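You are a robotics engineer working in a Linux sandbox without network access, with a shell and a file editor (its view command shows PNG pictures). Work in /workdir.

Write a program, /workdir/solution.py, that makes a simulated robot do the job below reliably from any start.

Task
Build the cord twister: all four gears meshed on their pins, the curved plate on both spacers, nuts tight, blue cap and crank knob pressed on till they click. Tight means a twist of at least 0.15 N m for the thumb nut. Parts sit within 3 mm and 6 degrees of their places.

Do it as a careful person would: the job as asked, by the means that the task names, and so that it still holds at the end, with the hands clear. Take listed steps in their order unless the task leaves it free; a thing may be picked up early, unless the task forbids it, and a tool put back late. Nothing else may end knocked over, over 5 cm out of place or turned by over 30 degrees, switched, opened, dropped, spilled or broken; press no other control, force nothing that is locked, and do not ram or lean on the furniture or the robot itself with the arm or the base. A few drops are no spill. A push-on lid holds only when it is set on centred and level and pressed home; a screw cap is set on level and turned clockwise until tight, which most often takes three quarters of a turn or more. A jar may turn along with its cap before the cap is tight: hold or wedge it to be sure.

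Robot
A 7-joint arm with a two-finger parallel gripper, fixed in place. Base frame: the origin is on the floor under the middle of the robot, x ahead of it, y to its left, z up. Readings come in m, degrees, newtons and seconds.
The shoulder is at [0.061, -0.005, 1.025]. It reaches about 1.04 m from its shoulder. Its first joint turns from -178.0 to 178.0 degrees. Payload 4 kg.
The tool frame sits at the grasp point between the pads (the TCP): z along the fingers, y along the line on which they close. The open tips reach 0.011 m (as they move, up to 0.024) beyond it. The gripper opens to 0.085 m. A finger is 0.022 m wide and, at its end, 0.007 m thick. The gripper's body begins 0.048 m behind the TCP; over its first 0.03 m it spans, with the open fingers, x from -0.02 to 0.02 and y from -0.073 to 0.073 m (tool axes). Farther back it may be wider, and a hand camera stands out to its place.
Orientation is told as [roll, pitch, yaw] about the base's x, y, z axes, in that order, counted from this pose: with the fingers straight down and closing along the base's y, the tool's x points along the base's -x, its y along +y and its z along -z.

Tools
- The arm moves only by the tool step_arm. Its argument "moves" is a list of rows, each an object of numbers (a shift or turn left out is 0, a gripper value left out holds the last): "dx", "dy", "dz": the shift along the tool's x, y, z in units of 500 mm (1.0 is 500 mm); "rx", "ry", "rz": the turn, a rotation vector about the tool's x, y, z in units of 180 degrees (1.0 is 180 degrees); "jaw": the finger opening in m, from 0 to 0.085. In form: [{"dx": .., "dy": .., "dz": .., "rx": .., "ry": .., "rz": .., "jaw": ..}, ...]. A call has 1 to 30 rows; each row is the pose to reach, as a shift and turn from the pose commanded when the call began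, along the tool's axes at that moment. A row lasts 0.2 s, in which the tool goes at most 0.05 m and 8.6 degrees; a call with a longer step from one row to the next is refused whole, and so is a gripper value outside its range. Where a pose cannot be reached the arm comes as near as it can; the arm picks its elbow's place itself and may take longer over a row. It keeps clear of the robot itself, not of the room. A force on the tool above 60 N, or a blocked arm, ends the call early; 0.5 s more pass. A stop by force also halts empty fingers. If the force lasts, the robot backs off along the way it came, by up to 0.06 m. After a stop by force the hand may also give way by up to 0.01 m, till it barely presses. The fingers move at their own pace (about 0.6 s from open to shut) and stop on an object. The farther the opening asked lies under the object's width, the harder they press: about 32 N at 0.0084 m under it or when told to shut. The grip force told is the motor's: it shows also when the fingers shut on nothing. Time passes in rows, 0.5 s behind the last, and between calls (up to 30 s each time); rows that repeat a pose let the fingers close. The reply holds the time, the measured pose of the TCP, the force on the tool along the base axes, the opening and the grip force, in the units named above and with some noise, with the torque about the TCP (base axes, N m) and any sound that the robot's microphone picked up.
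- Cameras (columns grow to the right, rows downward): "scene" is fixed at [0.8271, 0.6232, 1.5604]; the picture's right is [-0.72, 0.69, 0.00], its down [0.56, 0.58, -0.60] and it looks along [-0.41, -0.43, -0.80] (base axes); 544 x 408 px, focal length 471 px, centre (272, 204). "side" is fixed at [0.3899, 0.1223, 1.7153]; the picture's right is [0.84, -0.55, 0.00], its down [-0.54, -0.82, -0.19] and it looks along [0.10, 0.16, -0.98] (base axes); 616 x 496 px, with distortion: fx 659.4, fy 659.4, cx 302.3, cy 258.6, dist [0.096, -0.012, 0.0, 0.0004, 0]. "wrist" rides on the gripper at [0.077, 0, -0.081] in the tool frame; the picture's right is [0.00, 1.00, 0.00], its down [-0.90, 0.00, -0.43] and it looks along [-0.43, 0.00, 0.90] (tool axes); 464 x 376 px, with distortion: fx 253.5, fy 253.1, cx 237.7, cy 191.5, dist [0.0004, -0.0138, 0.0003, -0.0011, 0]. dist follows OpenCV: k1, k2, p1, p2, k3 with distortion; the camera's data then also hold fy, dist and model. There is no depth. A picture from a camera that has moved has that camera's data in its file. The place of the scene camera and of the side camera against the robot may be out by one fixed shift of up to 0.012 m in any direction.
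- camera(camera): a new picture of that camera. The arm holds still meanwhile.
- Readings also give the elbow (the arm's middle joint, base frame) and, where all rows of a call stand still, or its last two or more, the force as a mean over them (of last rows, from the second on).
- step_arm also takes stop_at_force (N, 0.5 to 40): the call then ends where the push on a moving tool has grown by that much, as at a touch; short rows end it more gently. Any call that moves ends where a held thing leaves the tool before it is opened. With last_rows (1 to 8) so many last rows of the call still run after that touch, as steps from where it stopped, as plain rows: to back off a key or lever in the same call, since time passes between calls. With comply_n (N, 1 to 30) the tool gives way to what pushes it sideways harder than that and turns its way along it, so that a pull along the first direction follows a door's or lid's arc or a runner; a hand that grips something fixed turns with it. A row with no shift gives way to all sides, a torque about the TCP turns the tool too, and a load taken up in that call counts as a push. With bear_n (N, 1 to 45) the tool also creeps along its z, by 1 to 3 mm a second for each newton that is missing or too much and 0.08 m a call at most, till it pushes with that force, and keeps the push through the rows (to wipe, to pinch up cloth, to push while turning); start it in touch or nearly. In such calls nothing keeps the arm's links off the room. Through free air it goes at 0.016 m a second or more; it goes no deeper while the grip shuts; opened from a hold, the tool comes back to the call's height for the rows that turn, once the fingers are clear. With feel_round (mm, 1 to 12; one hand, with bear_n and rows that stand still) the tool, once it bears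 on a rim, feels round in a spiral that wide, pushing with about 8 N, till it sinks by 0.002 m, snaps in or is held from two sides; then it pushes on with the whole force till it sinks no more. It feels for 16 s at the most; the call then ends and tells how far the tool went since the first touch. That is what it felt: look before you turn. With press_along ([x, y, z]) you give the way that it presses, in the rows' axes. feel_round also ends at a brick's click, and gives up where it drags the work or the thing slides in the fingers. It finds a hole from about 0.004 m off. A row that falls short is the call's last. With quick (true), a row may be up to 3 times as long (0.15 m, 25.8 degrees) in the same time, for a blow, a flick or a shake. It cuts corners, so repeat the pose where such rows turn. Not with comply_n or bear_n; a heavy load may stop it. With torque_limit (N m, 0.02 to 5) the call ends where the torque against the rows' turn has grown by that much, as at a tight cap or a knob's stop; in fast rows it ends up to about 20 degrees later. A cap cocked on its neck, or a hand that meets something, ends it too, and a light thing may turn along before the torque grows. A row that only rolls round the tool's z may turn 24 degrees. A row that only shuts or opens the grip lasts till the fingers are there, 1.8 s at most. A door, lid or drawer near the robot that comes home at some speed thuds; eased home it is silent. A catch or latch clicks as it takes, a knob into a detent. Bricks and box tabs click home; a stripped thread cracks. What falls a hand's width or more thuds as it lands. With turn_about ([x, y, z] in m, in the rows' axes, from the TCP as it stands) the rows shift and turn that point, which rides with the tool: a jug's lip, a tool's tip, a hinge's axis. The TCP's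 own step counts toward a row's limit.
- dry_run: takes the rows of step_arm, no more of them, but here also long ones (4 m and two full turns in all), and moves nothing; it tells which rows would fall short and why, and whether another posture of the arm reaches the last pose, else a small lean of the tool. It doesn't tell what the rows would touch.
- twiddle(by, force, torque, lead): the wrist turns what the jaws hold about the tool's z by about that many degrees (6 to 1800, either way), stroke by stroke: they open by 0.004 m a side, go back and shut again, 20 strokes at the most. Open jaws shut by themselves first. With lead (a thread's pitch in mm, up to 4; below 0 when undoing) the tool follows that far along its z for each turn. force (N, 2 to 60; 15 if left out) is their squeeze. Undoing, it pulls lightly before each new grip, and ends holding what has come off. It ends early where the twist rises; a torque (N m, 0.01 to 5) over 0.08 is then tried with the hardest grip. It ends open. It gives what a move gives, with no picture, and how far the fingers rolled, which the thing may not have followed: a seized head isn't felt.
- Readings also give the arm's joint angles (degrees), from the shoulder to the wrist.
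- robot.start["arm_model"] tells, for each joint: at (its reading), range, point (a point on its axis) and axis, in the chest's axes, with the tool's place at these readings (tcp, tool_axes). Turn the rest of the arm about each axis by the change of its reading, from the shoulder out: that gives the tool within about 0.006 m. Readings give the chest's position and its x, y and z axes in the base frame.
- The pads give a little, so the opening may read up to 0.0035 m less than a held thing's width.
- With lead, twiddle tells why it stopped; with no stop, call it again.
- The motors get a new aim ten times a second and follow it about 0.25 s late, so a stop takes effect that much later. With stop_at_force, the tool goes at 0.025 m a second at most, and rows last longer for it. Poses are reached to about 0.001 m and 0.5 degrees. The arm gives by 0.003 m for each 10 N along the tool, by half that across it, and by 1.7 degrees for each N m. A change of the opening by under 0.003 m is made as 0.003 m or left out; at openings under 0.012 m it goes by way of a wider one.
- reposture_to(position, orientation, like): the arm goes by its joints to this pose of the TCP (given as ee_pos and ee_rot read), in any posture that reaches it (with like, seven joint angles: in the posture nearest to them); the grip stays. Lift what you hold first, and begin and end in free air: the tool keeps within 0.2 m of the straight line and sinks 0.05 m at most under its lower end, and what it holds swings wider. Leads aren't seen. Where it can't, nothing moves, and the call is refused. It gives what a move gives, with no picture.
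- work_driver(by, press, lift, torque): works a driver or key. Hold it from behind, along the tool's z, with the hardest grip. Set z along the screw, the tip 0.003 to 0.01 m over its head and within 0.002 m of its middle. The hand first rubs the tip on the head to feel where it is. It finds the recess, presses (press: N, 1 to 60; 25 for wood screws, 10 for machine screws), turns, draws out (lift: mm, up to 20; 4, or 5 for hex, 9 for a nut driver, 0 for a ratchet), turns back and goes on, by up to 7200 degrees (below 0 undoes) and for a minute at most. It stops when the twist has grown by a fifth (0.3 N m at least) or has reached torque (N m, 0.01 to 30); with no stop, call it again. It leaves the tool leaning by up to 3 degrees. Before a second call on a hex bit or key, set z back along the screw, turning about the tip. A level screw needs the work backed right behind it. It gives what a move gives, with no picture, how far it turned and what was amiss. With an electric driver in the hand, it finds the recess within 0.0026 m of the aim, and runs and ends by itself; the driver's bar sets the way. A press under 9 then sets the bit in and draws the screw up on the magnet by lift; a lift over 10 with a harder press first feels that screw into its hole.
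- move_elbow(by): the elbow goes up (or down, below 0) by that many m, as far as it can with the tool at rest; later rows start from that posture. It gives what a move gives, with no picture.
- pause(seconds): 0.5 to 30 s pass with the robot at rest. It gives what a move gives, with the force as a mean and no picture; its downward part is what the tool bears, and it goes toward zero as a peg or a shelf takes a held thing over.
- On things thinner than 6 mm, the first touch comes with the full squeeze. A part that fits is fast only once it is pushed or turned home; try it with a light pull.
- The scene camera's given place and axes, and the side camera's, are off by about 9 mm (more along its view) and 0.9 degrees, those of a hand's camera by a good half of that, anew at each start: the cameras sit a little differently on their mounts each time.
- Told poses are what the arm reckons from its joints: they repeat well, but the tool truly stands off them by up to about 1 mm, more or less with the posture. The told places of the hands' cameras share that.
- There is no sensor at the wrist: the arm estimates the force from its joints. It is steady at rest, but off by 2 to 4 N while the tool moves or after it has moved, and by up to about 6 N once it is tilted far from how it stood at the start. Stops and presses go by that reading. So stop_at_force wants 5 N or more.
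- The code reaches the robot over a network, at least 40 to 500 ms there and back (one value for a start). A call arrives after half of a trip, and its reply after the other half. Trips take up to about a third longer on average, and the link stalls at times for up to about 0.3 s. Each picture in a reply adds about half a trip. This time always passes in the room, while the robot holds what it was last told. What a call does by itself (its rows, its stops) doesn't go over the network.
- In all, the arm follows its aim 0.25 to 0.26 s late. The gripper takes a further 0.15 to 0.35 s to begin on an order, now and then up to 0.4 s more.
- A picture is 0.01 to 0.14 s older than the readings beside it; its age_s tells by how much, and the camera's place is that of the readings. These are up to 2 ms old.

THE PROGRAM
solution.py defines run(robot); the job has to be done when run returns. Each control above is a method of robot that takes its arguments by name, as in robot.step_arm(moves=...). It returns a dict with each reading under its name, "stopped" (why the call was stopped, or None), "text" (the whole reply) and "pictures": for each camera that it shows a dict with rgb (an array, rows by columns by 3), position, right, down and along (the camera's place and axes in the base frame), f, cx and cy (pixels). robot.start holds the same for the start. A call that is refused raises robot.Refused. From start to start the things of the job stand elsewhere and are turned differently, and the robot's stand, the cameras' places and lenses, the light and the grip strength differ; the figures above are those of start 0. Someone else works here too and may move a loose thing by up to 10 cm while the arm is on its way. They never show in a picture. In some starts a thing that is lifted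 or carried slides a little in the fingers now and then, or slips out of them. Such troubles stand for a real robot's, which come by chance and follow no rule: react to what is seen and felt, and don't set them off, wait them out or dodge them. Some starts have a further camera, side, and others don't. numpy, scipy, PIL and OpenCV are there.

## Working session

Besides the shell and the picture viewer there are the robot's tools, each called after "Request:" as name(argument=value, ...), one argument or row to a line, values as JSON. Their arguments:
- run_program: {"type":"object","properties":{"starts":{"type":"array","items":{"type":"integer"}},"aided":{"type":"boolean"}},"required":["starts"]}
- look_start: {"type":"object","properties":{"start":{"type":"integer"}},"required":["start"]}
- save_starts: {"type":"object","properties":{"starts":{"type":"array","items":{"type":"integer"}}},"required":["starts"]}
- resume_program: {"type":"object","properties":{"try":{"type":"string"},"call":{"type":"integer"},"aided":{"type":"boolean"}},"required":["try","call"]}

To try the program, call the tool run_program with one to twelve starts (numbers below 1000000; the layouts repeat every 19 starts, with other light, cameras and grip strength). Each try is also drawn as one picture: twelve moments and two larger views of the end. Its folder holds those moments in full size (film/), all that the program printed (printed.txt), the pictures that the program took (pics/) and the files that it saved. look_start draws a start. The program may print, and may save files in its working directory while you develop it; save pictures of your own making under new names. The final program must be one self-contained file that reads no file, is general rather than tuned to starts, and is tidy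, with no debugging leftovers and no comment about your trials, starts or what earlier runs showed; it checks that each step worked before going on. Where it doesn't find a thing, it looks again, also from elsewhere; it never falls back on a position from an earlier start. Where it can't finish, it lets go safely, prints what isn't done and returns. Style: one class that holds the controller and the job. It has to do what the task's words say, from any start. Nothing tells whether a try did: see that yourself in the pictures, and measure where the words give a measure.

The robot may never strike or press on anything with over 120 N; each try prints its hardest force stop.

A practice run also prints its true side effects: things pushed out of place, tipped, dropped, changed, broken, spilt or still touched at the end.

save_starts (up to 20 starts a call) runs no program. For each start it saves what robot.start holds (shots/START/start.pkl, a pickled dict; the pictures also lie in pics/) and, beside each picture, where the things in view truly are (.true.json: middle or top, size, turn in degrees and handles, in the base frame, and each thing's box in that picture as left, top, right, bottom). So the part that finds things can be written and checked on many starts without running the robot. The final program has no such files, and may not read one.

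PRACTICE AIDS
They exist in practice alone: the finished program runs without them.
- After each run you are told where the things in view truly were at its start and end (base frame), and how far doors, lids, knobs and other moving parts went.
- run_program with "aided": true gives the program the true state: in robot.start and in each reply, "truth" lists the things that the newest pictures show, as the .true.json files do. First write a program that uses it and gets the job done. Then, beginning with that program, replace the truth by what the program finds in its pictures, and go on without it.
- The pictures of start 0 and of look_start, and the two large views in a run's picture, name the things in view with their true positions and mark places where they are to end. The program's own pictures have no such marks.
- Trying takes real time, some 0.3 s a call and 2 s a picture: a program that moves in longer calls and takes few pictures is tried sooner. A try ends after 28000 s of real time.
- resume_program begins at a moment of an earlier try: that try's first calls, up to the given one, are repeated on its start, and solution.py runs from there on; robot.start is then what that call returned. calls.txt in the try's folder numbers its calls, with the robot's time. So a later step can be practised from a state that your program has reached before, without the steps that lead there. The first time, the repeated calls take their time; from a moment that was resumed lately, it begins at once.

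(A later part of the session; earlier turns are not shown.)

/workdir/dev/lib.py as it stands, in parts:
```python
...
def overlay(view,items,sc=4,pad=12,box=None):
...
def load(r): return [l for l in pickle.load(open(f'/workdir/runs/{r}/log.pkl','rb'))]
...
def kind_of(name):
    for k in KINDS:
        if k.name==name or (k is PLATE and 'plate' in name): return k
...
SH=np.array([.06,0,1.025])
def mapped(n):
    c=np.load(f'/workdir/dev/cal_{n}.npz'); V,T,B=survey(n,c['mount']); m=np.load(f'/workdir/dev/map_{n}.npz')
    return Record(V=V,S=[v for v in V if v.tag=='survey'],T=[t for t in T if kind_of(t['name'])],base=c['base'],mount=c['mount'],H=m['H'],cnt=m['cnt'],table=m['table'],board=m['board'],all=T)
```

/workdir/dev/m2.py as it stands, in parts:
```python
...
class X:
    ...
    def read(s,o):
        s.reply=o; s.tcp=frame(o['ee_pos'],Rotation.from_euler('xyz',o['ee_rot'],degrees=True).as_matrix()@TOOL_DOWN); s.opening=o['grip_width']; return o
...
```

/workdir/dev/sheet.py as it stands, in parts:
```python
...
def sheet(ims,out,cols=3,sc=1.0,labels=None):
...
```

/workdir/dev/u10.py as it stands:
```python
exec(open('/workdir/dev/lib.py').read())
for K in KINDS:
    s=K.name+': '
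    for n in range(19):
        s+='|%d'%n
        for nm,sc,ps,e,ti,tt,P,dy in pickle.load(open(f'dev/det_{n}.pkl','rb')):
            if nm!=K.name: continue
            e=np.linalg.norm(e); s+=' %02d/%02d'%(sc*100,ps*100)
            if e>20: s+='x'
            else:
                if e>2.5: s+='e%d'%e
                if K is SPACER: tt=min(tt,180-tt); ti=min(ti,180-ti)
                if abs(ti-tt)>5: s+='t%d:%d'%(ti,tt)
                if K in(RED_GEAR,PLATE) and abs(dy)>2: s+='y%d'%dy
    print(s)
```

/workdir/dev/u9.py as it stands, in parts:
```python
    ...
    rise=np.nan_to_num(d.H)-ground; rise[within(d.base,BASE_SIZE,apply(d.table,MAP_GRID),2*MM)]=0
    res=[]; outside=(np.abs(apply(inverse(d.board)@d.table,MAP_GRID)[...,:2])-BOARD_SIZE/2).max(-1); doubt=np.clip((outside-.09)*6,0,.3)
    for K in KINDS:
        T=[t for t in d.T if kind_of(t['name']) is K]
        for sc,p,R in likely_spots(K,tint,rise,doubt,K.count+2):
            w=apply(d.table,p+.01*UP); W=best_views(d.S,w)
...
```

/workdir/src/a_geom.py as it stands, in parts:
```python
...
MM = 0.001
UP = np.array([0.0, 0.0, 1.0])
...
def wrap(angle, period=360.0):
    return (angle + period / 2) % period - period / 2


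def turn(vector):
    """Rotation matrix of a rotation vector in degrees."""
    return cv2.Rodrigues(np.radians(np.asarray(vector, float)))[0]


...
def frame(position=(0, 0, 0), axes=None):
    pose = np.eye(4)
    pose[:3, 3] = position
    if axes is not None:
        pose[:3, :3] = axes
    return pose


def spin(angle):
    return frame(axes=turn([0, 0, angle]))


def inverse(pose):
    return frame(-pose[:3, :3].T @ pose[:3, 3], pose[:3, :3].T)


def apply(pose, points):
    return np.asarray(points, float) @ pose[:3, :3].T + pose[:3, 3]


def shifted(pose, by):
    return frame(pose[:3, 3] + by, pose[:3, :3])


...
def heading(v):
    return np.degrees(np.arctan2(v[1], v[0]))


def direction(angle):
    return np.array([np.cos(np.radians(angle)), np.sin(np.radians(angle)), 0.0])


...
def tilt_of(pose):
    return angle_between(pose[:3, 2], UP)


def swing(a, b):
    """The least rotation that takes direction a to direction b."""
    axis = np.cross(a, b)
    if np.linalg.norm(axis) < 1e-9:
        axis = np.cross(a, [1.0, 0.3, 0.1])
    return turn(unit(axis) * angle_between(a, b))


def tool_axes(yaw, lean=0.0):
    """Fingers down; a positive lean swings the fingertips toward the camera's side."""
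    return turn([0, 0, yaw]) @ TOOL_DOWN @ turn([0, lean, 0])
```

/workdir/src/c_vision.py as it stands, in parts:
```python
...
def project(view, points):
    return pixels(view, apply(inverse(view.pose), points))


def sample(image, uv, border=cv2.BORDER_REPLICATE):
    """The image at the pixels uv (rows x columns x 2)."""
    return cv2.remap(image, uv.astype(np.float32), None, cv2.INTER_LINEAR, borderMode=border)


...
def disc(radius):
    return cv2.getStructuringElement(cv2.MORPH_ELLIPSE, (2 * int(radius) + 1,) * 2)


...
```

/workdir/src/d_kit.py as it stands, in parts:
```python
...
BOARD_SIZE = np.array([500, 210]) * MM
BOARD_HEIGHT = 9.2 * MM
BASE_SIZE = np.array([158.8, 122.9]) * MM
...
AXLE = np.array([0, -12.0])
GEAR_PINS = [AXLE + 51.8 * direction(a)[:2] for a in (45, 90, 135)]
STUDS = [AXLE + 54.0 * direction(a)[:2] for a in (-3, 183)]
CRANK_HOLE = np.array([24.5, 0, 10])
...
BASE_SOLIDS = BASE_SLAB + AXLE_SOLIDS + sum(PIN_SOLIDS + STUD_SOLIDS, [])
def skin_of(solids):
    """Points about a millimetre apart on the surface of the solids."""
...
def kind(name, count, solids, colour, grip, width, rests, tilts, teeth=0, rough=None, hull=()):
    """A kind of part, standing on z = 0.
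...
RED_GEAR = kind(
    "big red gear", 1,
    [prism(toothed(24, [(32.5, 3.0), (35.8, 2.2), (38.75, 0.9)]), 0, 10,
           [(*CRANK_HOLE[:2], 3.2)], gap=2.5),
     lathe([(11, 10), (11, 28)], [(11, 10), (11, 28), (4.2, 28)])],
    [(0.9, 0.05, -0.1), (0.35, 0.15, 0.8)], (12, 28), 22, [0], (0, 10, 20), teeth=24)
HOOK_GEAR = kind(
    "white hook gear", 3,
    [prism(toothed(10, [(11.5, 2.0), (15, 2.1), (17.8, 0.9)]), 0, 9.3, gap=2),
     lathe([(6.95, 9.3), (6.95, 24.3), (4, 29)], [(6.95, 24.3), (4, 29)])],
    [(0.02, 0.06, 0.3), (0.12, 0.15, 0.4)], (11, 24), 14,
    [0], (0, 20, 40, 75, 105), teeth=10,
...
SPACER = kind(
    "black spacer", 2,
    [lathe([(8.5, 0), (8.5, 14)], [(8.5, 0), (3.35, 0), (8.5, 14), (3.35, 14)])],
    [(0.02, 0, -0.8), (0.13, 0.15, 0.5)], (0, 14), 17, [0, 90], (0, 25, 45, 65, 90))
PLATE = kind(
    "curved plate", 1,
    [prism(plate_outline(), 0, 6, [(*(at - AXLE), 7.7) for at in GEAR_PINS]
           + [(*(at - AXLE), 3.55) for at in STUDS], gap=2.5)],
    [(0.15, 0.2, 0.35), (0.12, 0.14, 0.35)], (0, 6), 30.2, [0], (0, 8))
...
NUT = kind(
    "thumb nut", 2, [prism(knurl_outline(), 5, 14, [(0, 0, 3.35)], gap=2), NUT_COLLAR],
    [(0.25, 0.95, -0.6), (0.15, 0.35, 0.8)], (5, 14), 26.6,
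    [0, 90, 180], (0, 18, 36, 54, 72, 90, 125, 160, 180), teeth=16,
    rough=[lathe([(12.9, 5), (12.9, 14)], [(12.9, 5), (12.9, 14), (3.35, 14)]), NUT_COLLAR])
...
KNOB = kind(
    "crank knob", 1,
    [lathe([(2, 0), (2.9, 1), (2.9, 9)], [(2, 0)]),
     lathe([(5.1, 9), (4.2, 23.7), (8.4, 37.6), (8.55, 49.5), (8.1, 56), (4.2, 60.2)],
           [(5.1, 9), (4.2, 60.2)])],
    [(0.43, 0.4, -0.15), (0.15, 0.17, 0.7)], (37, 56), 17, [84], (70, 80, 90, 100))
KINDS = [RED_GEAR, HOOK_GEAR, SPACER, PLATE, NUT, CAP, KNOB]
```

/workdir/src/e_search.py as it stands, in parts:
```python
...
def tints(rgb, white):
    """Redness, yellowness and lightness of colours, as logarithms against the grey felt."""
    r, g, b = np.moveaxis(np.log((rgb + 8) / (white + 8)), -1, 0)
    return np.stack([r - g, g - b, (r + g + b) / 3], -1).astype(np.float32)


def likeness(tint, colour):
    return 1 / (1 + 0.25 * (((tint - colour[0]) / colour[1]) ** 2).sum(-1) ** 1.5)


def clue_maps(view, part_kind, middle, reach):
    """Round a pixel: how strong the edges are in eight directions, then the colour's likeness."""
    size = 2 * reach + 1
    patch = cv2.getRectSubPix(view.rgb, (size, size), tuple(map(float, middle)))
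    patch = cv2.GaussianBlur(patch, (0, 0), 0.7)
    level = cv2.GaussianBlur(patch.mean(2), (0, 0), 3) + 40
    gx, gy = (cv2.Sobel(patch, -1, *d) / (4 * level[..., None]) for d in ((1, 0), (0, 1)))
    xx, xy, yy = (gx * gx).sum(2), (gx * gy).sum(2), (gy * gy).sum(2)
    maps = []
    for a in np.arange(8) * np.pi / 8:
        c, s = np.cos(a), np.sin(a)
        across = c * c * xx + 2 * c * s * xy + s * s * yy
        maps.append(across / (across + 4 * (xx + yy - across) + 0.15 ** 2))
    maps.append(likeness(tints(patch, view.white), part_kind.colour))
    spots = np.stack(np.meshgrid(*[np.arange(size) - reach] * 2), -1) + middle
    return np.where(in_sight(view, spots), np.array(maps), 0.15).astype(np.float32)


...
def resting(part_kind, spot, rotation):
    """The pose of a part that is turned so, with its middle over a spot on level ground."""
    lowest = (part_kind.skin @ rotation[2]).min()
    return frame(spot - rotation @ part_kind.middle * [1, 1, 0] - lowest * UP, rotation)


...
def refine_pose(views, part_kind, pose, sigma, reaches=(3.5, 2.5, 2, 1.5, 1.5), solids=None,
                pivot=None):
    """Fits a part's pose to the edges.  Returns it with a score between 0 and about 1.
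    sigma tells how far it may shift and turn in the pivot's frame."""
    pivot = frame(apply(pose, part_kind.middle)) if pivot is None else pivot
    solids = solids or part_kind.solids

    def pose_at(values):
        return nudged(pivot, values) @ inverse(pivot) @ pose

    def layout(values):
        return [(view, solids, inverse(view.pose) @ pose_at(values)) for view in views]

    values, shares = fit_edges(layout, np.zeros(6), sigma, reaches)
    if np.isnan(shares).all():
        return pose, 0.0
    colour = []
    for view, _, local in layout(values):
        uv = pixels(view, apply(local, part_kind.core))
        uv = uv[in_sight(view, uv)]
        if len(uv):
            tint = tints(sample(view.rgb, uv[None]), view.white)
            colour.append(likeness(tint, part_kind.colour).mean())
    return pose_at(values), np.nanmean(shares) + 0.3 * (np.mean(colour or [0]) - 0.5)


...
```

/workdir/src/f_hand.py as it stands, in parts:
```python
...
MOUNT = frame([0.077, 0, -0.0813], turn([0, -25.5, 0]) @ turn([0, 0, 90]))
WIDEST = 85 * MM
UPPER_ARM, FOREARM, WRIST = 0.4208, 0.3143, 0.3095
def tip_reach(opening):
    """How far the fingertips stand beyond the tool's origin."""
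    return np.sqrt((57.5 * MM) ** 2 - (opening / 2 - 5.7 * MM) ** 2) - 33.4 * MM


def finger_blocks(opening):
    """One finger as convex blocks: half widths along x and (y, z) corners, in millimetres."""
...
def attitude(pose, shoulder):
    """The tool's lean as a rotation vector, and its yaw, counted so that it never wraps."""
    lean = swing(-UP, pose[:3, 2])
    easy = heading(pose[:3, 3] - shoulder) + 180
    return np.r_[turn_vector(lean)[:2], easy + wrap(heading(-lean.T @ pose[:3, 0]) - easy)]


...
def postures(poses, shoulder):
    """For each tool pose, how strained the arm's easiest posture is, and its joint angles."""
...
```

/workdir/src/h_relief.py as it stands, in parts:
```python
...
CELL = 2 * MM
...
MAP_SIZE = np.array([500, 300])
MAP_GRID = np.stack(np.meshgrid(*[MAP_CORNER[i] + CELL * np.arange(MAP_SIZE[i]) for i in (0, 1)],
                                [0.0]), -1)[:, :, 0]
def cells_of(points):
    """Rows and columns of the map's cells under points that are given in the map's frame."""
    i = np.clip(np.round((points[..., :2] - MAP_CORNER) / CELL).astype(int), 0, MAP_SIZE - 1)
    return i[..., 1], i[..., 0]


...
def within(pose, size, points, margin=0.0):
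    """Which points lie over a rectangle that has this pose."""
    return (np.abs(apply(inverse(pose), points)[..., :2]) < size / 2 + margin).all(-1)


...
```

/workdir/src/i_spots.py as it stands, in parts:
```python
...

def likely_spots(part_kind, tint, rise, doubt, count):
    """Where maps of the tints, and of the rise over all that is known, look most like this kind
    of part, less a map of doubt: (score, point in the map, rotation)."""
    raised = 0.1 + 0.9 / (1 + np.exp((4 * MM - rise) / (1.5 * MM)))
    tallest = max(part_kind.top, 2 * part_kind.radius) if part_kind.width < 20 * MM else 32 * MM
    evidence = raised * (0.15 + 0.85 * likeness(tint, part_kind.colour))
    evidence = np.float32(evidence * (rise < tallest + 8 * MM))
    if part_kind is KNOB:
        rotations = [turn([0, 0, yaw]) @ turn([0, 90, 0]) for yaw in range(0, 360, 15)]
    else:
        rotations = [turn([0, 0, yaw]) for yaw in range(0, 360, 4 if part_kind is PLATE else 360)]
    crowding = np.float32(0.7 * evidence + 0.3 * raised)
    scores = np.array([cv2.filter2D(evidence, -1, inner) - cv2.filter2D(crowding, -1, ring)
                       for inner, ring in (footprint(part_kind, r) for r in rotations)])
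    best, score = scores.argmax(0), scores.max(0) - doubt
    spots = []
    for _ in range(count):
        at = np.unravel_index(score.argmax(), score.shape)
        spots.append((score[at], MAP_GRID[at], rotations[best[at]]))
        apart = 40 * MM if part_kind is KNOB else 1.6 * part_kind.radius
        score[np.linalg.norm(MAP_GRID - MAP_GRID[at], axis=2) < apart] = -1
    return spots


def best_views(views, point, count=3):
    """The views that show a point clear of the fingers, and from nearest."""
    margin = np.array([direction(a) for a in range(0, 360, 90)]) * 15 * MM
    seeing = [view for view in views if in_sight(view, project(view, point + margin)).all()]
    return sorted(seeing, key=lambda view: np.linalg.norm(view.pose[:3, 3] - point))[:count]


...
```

```bash
cd /workdir && export OMP_NUM_THREADS=1 && python3 - <<'E'
s=open('src/d_kit.py').read()
s=s.replace("17, [84], (70","17, [90], (70").replace("(12, 28), 22","(11.5, 28), 22").replace("(11, 24), 14","(10.8, 24), 14")
s=s.replace("KINDS = [RED_GEAR","PINS = Record(skin=skin_of(BASE_SOLIDS[1:])[0])\nKINDS = [RED_GEAR")
s+='''

def seat(at, height, angle=0.0):
    """A place on the base, from millimetres."""
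    return frame(np.r_[at[:2], height] * MM, turn([0, 0, angle]))


def seat_of(part_kind, slot, phase):
    """Where a part belongs on the base, when the red gear is turned by phase."""
    if part_kind is HOOK_GEAR:
        toward = heading(GEAR_PINS[slot] - AXLE)
        return seat(GEAR_PINS[slot], 0.4, toward + 162 + 2.4 * (toward - phase))
    if part_kind is KNOB:
        return seat(AXLE + CRANK_HOLE[0] * direction(phase)[:2], 1.4)
    if part_kind is RED_GEAR:
        return seat(AXLE, 0.4, phase)
    if part_kind is SPACER or part_kind is NUT:
        return seat(STUDS[slot], 0 if part_kind is SPACER else 20)
    return seat(AXLE, 14 if part_kind is PLATE else 29)
'''
open('src/d_kit.py','w').write(s)
s=open('src/e_search.py').read()
s=s.replace('''def likeness(tint, colour):
    return 1 / (1 + 0.25 * (((tint - colour[0]) / colour[1]) ** 2).sum(-1) ** 1.5)
''','''def likeness(rgb, white, part_kind):
    """How like a part's colour these colours are, allowing for a picture that is too bright."""
    (redness, yellowness, lightness), spread = part_kind.colour
    logs = np.array([redness, 0, -yellowness]) + lightness - (redness - yellowness) / 3
    expected = tints(np.minimum((white + 8) * np.exp(logs) - 8, 255), white)
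    return 1 / (1 + 0.25 * (((tints(rgb, white) - expected) / spread) ** 2).sum(-1) ** 1.5)
''').replace("likeness(tints(patch, view.white), part_kind.colour)","likeness(patch, view.white, part_kind)").replace('''            tint = tints(sample(view.rgb, uv[None]), view.white)
            colour.append(likeness(tint, part_kind.colour).mean())''','''            colour.append(likeness(sample(view.rgb, uv[None]), view.white, part_kind).mean())''')
open('src/e_search.py','w').write(s)
s=open('src/i_spots.py').read()
s=s.replace('''def likely_spots(part_kind, tint, rise, doubt, count):
    """Where maps of the tints, and of the rise over all that is known, look most like this kind
    of part, less a map of doubt: (score, point in the map, rotation)."""''','''def likely_spots(part_kind, alike, rise, doubt, count):
    """Where this kind of part may be: (score, point in the map, rotation).  The maps tell the
    colour's likeness, the rise over all that is known, and what to take off the score."""''').replace("likeness(tint, part_kind.colour)","np.nan_to_num(alike)")
open('src/i_spots.py','w').write(s)
s=open('dev/u9.py').read()
s=s.replace("likely_spots(K,tint,","likely_spots(K,likeness(c['C'],c['white'],K),").replace("*6,0,.3)","*8,0,.4)")
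open('dev/u9.py','w').write(s)
E
cat > src/j_plan.py <<'E'


# ---------------------------------------------------------------- room for the hand

def relief_of(table, parts, under=None):
    """The heights of the parts' skins, over those of another map."""
    heights = np.zeros(MAP_SIZE[::-1], np.float32) if under is None else under.copy()
    for part in parts:
        points = apply(inverse(table) @ part.pose, part.kind.skin)
        np.maximum.at(heights, cells_of(points), points[:, 2])
    return heights


def ground_of(table, board, base):
    """The heights of the table, the board and the base's top."""
    points = apply(table, MAP_GRID)
    heights = np.where(within(board, BOARD_SIZE, points), BOARD_HEIGHT, 0)
    return np.float32(np.where(within(base, BASE_SIZE, points), base[2, 3] - table[2, 3], heights))


def clutter_of(heights, known):
    """What was measured over and above the known things.  Behind the board, all that wasn't
    seen counts as tall."""
    over = (heights > cv2.dilate(known, disc(3)) + 5 * MM).astype(np.uint8)
    over = cv2.morphologyEx(over, cv2.MORPH_OPEN, np.ones((3, 3), np.uint8), anchor=(1, 1))
    unseen = (np.isnan(heights) & (MAP_GRID[..., 1] > 0.15)).astype(np.uint8)
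    unseen = cv2.morphologyEx(unseen, cv2.MORPH_OPEN, disc(4))
    measured = cv2.medianBlur(np.nan_to_num(heights), 3)
    return np.float32(np.where(unseen, 0.09, np.where(over, measured, 0)))


def make_room(table, relief, shoulder):
    """The relief, widened for the fingers, for their comfort and for the bulk behind them."""
    return Record(to_map=inverse(table), shoulder=shoulder, tight=cv2.dilate(relief, disc(1)),
                  loose=cv2.dilate(relief, disc(3)), wide=cv2.dilate(relief, disc(6)))


def finger_points(opening, blocks=5):
    """Points along the edges of the fingers."""
    points = []
    for index, (half, outline) in enumerate(finger_blocks(opening)[:blocks]):
        corners = cv2.convexHull(np.float32(outline))[:, 0]
        if index > 2:
            corners = cv2.approxPolyDP(corners, 1.0, True)[:, 0]
        ring = [a + t * (b - a) for a, b in zip(corners, np.roll(corners, -1, 0))
                for t in np.linspace(0, 1, int(np.linalg.norm(b - a) / 7) + 1, endpoint=False)]
        points += [(x, side * y, z) for x in np.linspace(-half, half, 5 if index == 0 else 3)
                   for y, z in ring for side in (-1, 1)]
    return np.array(points) * MM


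def bulk_points():
    """Points on the gripper's body, the wrist and the camera."""
    body = [radius * direction(a) + z * UP for a in range(0, 360, 24)
            for radius, z in ((24, -50), (39, -68), (40, -95), (45, -130), (48, -180), (48, -240),
                              (50, -300))]
    camera = [MOUNT[:3, 3] / MM + (x, y, z) for x in (-30, -10, 10, 25) for y in (-26, -9, 9, 26)
              for z in (8, -18, -45)]
    return np.array(body + camera) * MM


BULK = bulk_points()


def headroom(poses, points, to_map, *reliefs):
    """For each relief and pose, how far the lowest of the points is over the relief."""
    poses = np.float32(to_map @ poses)
    spots = np.float32(points) @ poses[:, :3, :3].transpose(0, 2, 1) + poses[:, None, :3, 3]
    cells = cells_of(spots)
    return [(spots[..., 2] - relief[cells]).min(1) for relief in reliefs]


def lean_of(poses):
    return np.degrees(np.arccos(np.clip(-poses[..., 2, 2], -1, 1)))


def hand_cost(poses, fingers, room):
    """How awkward each tool pose is; infinite where the hand has no room or can't get there."""
    tight, loose = headroom(poses, fingers, room.to_map, room.tight, room.loose)
    bulk, = headroom(poses, BULK, room.to_map, room.wide)
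    cost = np.full(len(poses), np.inf)
    free = (tight > 1.2 * MM) & (bulk > 5 * MM)
    if free.any():
        strain, _ = postures(poses[free], room.shoulder)
        cost[free] = np.where(strain < 1, strain, np.inf)
    return (cost + (lean_of(poses) / 55) ** 2 + 0.4 * (loose < 0)
            + np.clip(0.3 - tight / (8 * MM), 0, 1) + np.clip(0.6 - bulk / (30 * MM), 0, 1))


# ---------------------------------------------------------------- choosing a grasp

def side_grasps(part_kind):
    """Ways to hold a part across its axis, closing along y: poses of the tool, and costs."""
    low, high = part_kind.grip
    line = np.c_[np.zeros((40, 2)), np.linspace(low, high, 40)]
    tip = tip_reach(part_kind.width)
    corners = finger_points(part_kind.width, 2)
    floor = low if part_kind.teeth in (10, 24) else -np.inf
    poses, costs = [], []
    for lean in (*range(-120, -29, 15), -20, -10, 0, 10, 20, *range(30, 121, 15)):
        axes = tool_axes(0, lean)
        for x in np.arange(-7.5, 8, 2.5) * MM:
            for z in np.arange(low - (6.5 if part_kind is NUT else 1.5) * MM, high, 1.25 * MM):
                pose = frame([x, 0, z] - tip * axes[:, 2], axes)
                across, _, ahead = apply(inverse(pose), line).T
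                on_pad = (np.abs(across) < 9.5 * MM) & (ahead < tip - MM)
                length = on_pad.mean() * (high - low)
                if length > 2.5 * MM and apply(pose, corners)[:, 2].min() > floor:
                    poses.append(pose)
                    costs.append(7 * MM / min(length, 14 * MM)
                                 + (across[on_pad].mean() / (10 * MM)) ** 2
                                 + (4 * MM / (tip - ahead[on_pad].mean())) ** 2 / 4)
    return np.array(poses), np.array(costs)


def grasp_family(poses, costs, places, width, gap):
    """Each way of holding at each place, given with its cost; the fingers open by gap more."""
    return Record(poses=np.concatenate([place @ poses for place, _ in places]),
                  costs=np.concatenate([costs + cost for _, cost in places]),
                  style=np.tile(np.arange(len(poses)), len(places)), width=width, gap=gap)


def grasp_families(part):
    """The grasps that a part offers, as poses of the tool in the part's frame."""
    part_kind = part.kind
    poses, costs = side_grasps(part_kind)
    level = heading(part.pose[2, :2])
    places = [(spin(level + a), 0.0) for a in range(0, 360, 15)]
    if part_kind is PLATE:
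        places = [(spin(a) @ frame([0, 52.8 * MM, 0]) @ spin(flip), 0.5 * (a != 0))
                  for a in np.arange(-3, 4) * 22.5 for flip in (0, 180)]
    if part_kind is KNOB:
        costs = costs + 0.5 * (poses[:, 2, 0] > 0)
    families = [grasp_family(poses, costs + extra, places, part_kind.width, gap)
                for gap, extra in ((11 * MM, 0.0), (6 * MM, 0.4))]
    if part_kind is KNOB:
        ends = [frame(KNOB.top / 2 * UP, turn([90, 0, 0]) @ tool_axes(flip))
                @ frame([x * MM, 0, depth * MM - tip_reach(KNOB.top)])
                for flip in (0, 180) for x in (-4, 0, 4) for depth in (4.5, 6.5)]
        places = [(spin(level + a), 0.0) for a in range(0, 360, 10)]
        families.append(grasp_family(np.array(ends), np.full(len(ends), 2.5), places, KNOB.top,
                                     8 * MM))
    return families


def holding_points(family, gap):
    return np.r_[finger_points(family.width + gap), finger_points(family.width, 1)]


def best_move(part, targets, target_costs, room, steepest=62):
    """The best way to carry a part to one of the targets, which all have the same tilt."""
    best = None
    for family in grasp_families(part):
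        here, there = part.pose @ family.poses, targets[0] @ family.poses
        usable = np.flatnonzero((np.abs(here[:, 2, 1]) < 0.27) & (np.abs(there[:, 2, 1]) < 0.27)
                                & (lean_of(here) < 62) & (lean_of(there) < steepest))
        if not len(usable):
            continue
        costs = (family.costs[usable] + 2 * np.abs(here[usable, 2, 1])
                 + hand_cost(here[usable], holding_points(family, family.gap), room))
        bounds = costs + (lean_of(there[usable]) / 55) ** 2 + target_costs.min()
        fingers, tries = holding_points(family, RELEASE_GAP), np.zeros(len(family.style), int)
        for i in np.argsort(bounds):
            if bounds[i] >= (best.cost - 0.1 if best else np.inf) or tries.sum() > 150:
                break
            grasp, style = family.poses[usable[i]], family.style[usable[i]]
            if tries[style] < 2:
                tries[style] += 1
                totals = costs[i] + target_costs + hand_cost(targets @ grasp, fingers, room)
                if totals.min() < (best.cost if best else np.inf):
                    best = Record(cost=totals.min(), grasp=grasp, target=targets[totals.argmin()],
                                  width=family.width, gap=family.gap)
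    return best


def seat_targets(part_kind, place):
    """The turns in which a part may be put on its seat, with their costs."""
    step = 360 if part_kind is PLATE else 36 if part_kind is HOOK_GEAR else 10
    angles = np.arange(0, 360, step)
    costs = (wrap(angles) / 90) ** 4 if part_kind is RED_GEAR else 0.0 * angles
    return np.array([place @ spin(a) for a in angles]), costs


def free_spots(table, board, relief, radius):
    """Points on the felt with room round them, and their costs."""
    felt = within(board, BOARD_SIZE, apply(table, MAP_GRID), -radius - 6 * MM)
    room = cv2.distanceTransform(np.uint8(relief < BOARD_HEIGHT + MM), cv2.DIST_L2, 3) * CELL
    room = np.where(felt, np.minimum(room - radius, 45 * MM), 0)
    spots = []
    while room.max() > 12 * MM and len(spots) < 10:
        at = np.unravel_index(room.argmax(), room.shape)
        spots.append((apply(table, MAP_GRID[at] + BOARD_HEIGHT * UP), 1 - room[at] / (45 * MM)))
        room[np.linalg.norm(MAP_GRID - MAP_GRID[at], axis=2) < 25 * MM] = 0
    return spots


def resting_targets(part, tilt, spots):
    """Poses in which to set a part down at this tilt, with their costs."""
    axis = part.pose[:3, 2]
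    level = swing(axis, turn(tilt * direction(heading(axis) + 90)) @ UP) @ part.pose[:3, :3]
    turned = [resting(part.kind, np.zeros(3), turn([0, 0, a]) @ level) for a in range(0, 360, 20)]
    return (np.array([shifted(pose, spot) for spot, _ in spots for pose in turned]),
            np.repeat([cost for _, cost in spots], len(turned)))
E
sed -i 's/^WIDEST = 85 \* MM/WIDEST = 85 * MM\nRELEASE_GAP = 7 * MM/' src/f_hand.py
(python3 dev/u9.py 0 1 2 3 4 5 6 7 8 9 > v/o1.txt 2>&1 & python3 dev/u9.py 10 11 12 13 14 15 16 17 18 > v/o2.txt 2>&1; wait); tail -c 300 v/o1.txt; echo; python3 dev/u10.py | grep -o '^[a-z ]*:\||1[126] [^|]*' | tr '\n' ' '
cat > dev/u13.py <<'E'
exec(open('/workdir/dev/lib.py').read())
def truthparts(n,d):
    P=[Record(kind=kind_of(r[0]),pose=r[6]) for r in pickle.load(open(f'dev/det_{n}.pkl','rb')) if np.linalg.norm(r[3])<15]
    return P
def desc(m,part):
    if m is None: return 'NONE'
    a,b=part.pose@m.grasp,m.target@m.grasp; f=lambda P:'%d/%d'%(lean_of(P)*np.sign(P[2,0]+1e-9),wrap(attitude(P,SH)[2]-heading(P[:3,3]-SH)-180))
    return '%.1f %s>%s g%d%s'%(m.cost,f(a),f(b),m.gap*1000,' END' if m.width>.05 else '')
if __name__=='__main__':
  ims=[]
  for n in map(int,sys.argv[1:]):
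    d=mapped(n); loose=truthparts(n,d); ground=ground_of(d.table,d.board,d.base); pins=Record(kind=PINS,pose=d.base); t0=time.time()
    clutter=clutter_of(d.H,relief_of(d.table,loose+[pins],ground)); fitted=[]; s='%d:'%n; phase=-90
    ims.append(cv2.applyColorMap(np.clip(clutter/.11*255,0,255).astype(np.uint8),cv2.COLORMAP_TURBO)[::-1,:,::-1][:260])
    for K in KINDS:
        for slot in range(K.count):
            part=[p for p in loose if p.kind is K][0]; loose=[p for p in loose if p is not part]
            relief=np.maximum(clutter,relief_of(d.table,loose+fitted+[pins],ground)); room=make_room(d.table,relief,SH)
            seats=seat_targets(K,d.base@seat_of(K,slot,phase))
            m=best_move(part,*seats,room,62 if K is KNOB else 32)
            if m is None or m.cost>2 or tilt_of(part.pose)>10: s+='\n   %s t%d r%.2f: %s'%(K.name[-6:],tilt_of(part.pose),np.linalg.norm(part.pose[:2,3]-SH[:2]),desc(m,part))
            if m is None:
                spots=free_spots(d.table,d.board,relief,K.top/2 if K is KNOB else K.radius)
                for tilt in K.rests[:2]:
                    m=best_move(part,*resting_targets(part,tilt,spots),room); s+=' | stage%d %s'%(tilt,desc(m,part))
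                    if m: break
            elif K is RED_GEAR: phase=heading((inverse(d.base)@m.target)[:3,0])
            fitted.append(Record(kind=K,pose=d.base@seat_of(K,slot,phase)))
    print(s,'(%.0fs)'%(time.time()-t0))
  sheet(ims,'v/a%s.png'%sys.argv[1],3,1.25)
E
(python3 dev/u13.py 0 1 2 3 4 5 6 7 8 > v/o1.txt 2>&1 & python3 dev/u13.py 9 10 11 12 13 14 15 16 17 18 > v/o2.txt 2>&1; wait); cat v/o1.txt v/o2.txt
```

```text
0 14s 1 13s 2 13s 3 12s 4 13s 5 13s 6 13s 7 12s 8 13s 9 12s 
big red gear: |11 65/82 15/06x |12 55/78 31/08x 25/20x |16 61/76 white hook gear: |11 61/77 60/49e2 57/70 46/41x 44/36x |12 65/71 63/25x 60/60 55/32x 55/56 |16 57/66 56/69 56/71 54/44x 45/40x black spacer: |11 70/100 70/98 32/48x 32/51x |12 72/93e3 67/84 36/58x 31/51x |16 71/95 59/90 47/41x 39/56x curved plate: |11 63/93 26/14x |12 57/67 20/35x 16/17x |16 64/87 thumb nut: |11 66/84 60/79 21/39x 18/51x |12 72/75 69/74 25/41x 24/52x |16 79/84 64/82 26/45x 22/43x blue hub cap: |11 67/75 26/56x 21/54x |12 60/85 30/52x 30/58x |16 65/85 18/41x crank knob: |11 38/80 34/38x 30/61x |12 35/38x 34/48x 33/57 |16 37/69 30/59x 29/48x 0:
   k gear t24 r0.50: 1.3 14/11>-9/-38 g11
   spacer t0 r0.72: 2.1 9/8>9/102 g11
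   mb nut t11 r0.48: 1.4 -21/166>-9/-47 g11
   k knob t89 r0.71: NONE | stage90 NONE (7s)
1:
   mb nut t90 r0.59: NONE | stage0 5.5 46/130>-45/151 g6
   k knob t89 r0.50: NONE | stage90 2.5 0/19>0/38 g8 END (7s)
2:
   k gear t22 r0.71: 1.6 7/3>30/-67 g11
   mb nut t50 r0.61: 1.6 -20/-51>29/77 g11
   k knob t76 r0.71: 2.9 16/44>-59/-121 g11 (6s)
3:
   d gear t10 r0.70: 0.6 0/62>9/104 g11
   k knob t89 r0.60: 2.3 29/-35>-60/146 g11 (6s)
4:
   k gear t18 r0.53: 1.2 18/25>0/29 g11
   k knob t89 r0.71: NONE | stage90 1.1 -15/-120>-15/-74 g11 (7s)
5:
   k gear t26 r0.68: 1.6 3/-18>30/-29 g11
   mb nut t121 r0.43: NONE | stage0 NONE | stage90 2.2 -21/10>21/-1 g11
   ub cap t90 r0.50: NONE | stage0 NONE | stage90 1.4 0/-53>0/-29 g11
   k knob t96 r0.65: 2.4 51/-93>-45/146 g11 (5s)
6:
   ub cap t90 r0.72: NONE | stage0 NONE | stage90 1.3 15/7>15/36 g11
   k knob t89 r0.65: 2.5 44/57>-45/119 g11 (6s)
7:
   spacer t2 r0.71: 2.2 10/8>9/-132 g11
   k knob t89 r0.48: 2.9 -29/17>59/-104 g11 (6s)
8:
   mb nut t44 r0.57: 1.5 -34/-53>9/61 g11
   k knob t89 r0.72: NONE | stage90 NONE (6s)
9:
   k gear t21 r0.66: 1.4 -1/0>20/14 g11
   k knob t89 r0.44: 6.1 33/-78>-59/-106 g11 (6s)
10:
   k gear t23 r0.73: 1.6 6/15>30/-25 g11
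   k gear t22 r0.49: 1.3 12/8>-9/-110 g11
   k knob t89 r0.54: 6.9 33/-86>-59/-113 g11 (6s)
11:
   mb nut t12 r0.51: 1.6 -12/-144>0/59 g11
   k knob t90 r0.58: 2.3 30/77>-60/90 g11 (7s)
12:
   k knob t89 r0.49: 4.9 33/-17>-60/-113 g11 (6s)
13:
   d gear t10 r0.72: 0.8 9/-9>20/24 g11
   spacer t89 r0.48: NONE | stage0 NONE | stage90 1.1 0/2>0/32 g11
   mb nut t12 r0.49: 1.4 3/17>-9/-21 g11
   k knob t89 r0.57: NONE | stage90 0.8 0/-152>0/-108 g11 (6s)
14:
   k gear t24 r0.72: 1.6 5/8>29/44 g11
   k knob t89 r0.55: 2.7 29/104>-59/-125 g11 (6s)
15:
   spacer t89 r0.56: NONE | stage0 NONE | stage90 2.0 -15/67>14/102 g11
   mb nut t12 r0.59: 1.6 -22/-143>-9/22 g11
   k knob t89 r0.58: 2.2 44/77>-44/94 g11 (6s)
16:
   k gear t18 r0.48: 1.3 8/5>-9/0 g11
   k knob t97 r0.69: NONE | stage90 3.7 12/-49>10/-56 g8 END (7s)
17:
   k gear t20 r0.41: 1.3 10/0>-9/-49 g11
   k knob t89 r0.68: 2.5 44/-29>-45/70 g11 (7s)
18:
   k gear t26 r0.49: 1.3 16/26>-9/-23 g11
   k gear t22 r0.68: 1.4 -2/14>20/-76 g11
   mb nut t89 r0.67: NONE | stage0 NONE | stage90 2.0 -15/-169>14/-51 g11
   k knob t90 r0.75: NONE | stage90 1.9 -29/110>-29/113 g11 (6s)
```

View /workdir/v/a0.png

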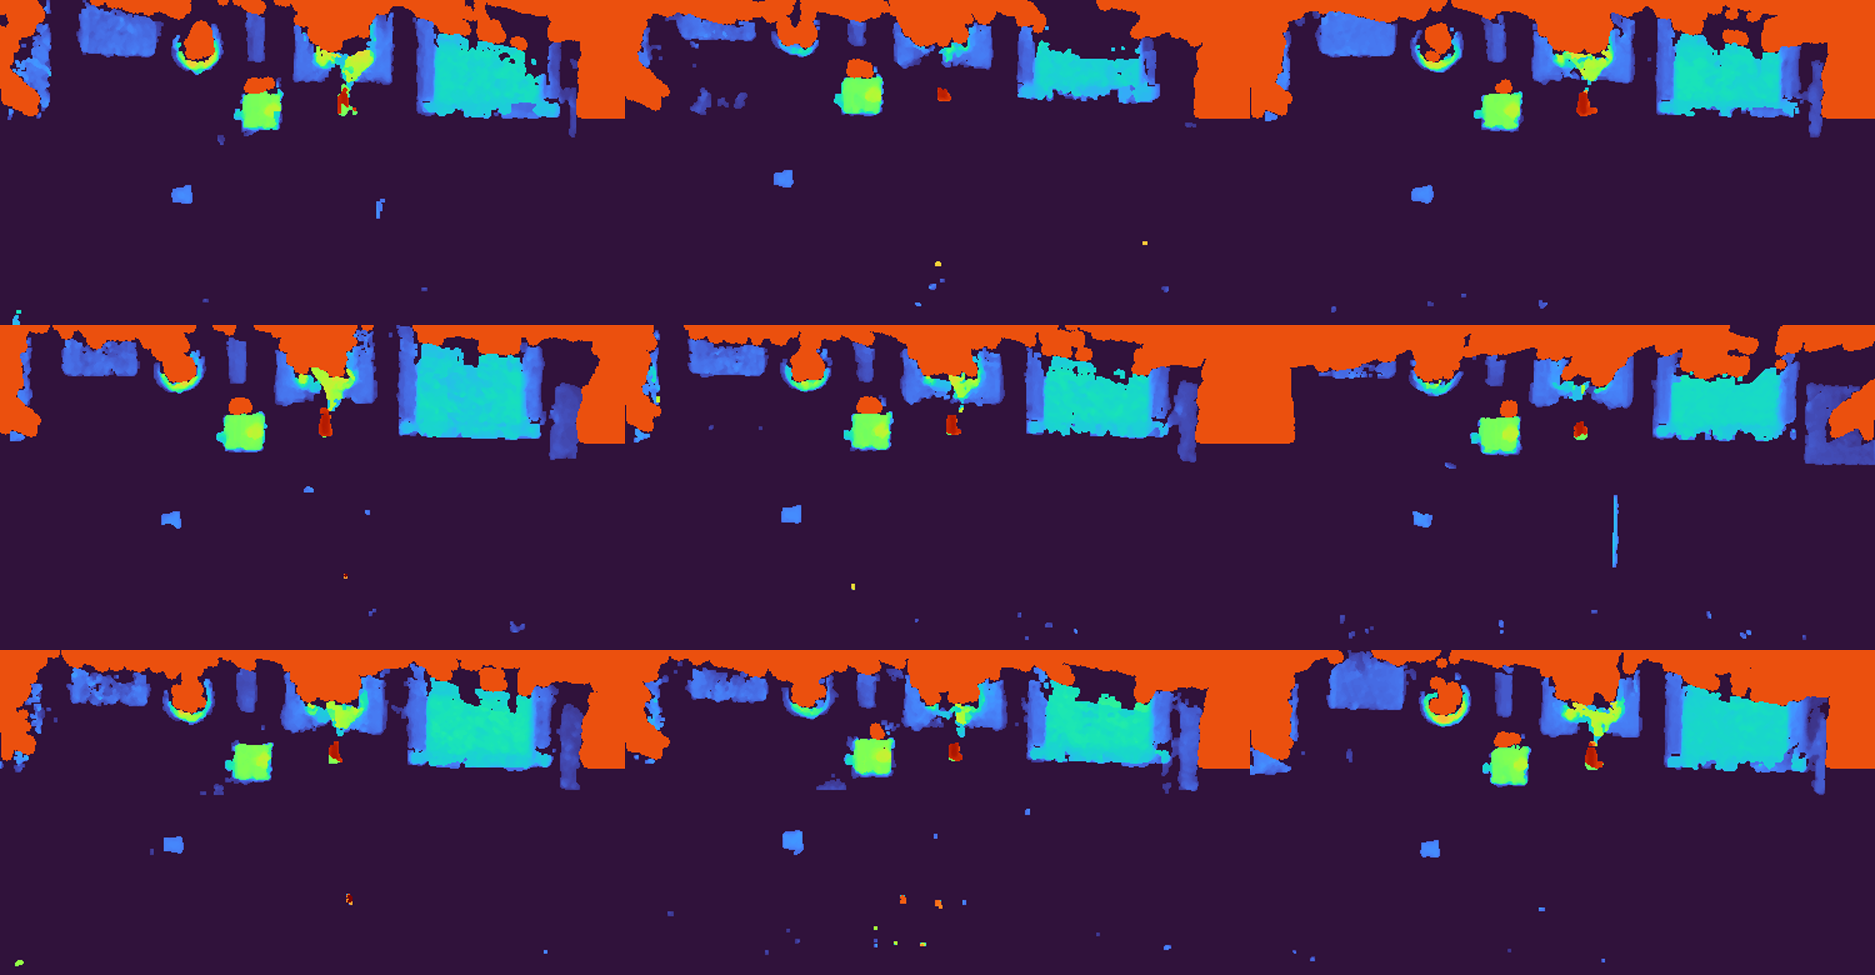

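```bash
cd /workdir && export OMP_NUM_THREADS=1 && cat > dev/u14.py <<'E'
exec(open('/workdir/dev/u13.py').read().split("if __name__")[0])
ims=[]
for n in (0,8):
    d=mapped(n); loose=truthparts(n,d); ground=ground_of(d.table,d.board,d.base); pins=Record(kind=PINS,pose=d.base)
    clutter=clutter_of(d.H,relief_of(d.table,loose+[pins],ground)); k=[p for p in loose if p.kind is KNOB][0]
    R=np.maximum(clutter,relief_of(d.table,loose,ground)); i,j=cells_of(apply(inverse(d.table)@k.pose,[0,0,.03]))
    ims.append(cv2.resize(cv2.applyColorMap(np.clip(R[i-30:i+30,j-35:j+35]/.07*255,0,255).astype(np.uint8),cv2.COLORMAP_TURBO)[::-1,:,::-1],None,fx=7,fy=7,interpolation=cv2.INTER_NEAREST))
    for v in best_views(d.S,k.pose[:3,3],1)+[d.V[-4],d.V[-2]]:
        c=project(v,apply(k.pose,[0,0,.03])).astype(int); c=np.clip(c,60,[400,310])
        ims.append(overlay(v,[(KNOB.solids,inverse(v.pose)@k.pose)],sc=3.5,box=(c[0]-60,c[1]-60,c[0]+60,c[1]+60)))
    print(apply(inverse(d.board)@k.pose,[[0,0,0],[0,0,.0602]])*1000)
sheet(ims,'v/a.png',4,1.)
E
python3 dev/u14.py
```

```text
[[-136.14  109.8     8.78]
 [ -78.62  127.57    8.78]]
[[-183.67  109.29    8.95]
 [-126.08  126.83    8.95]]
```

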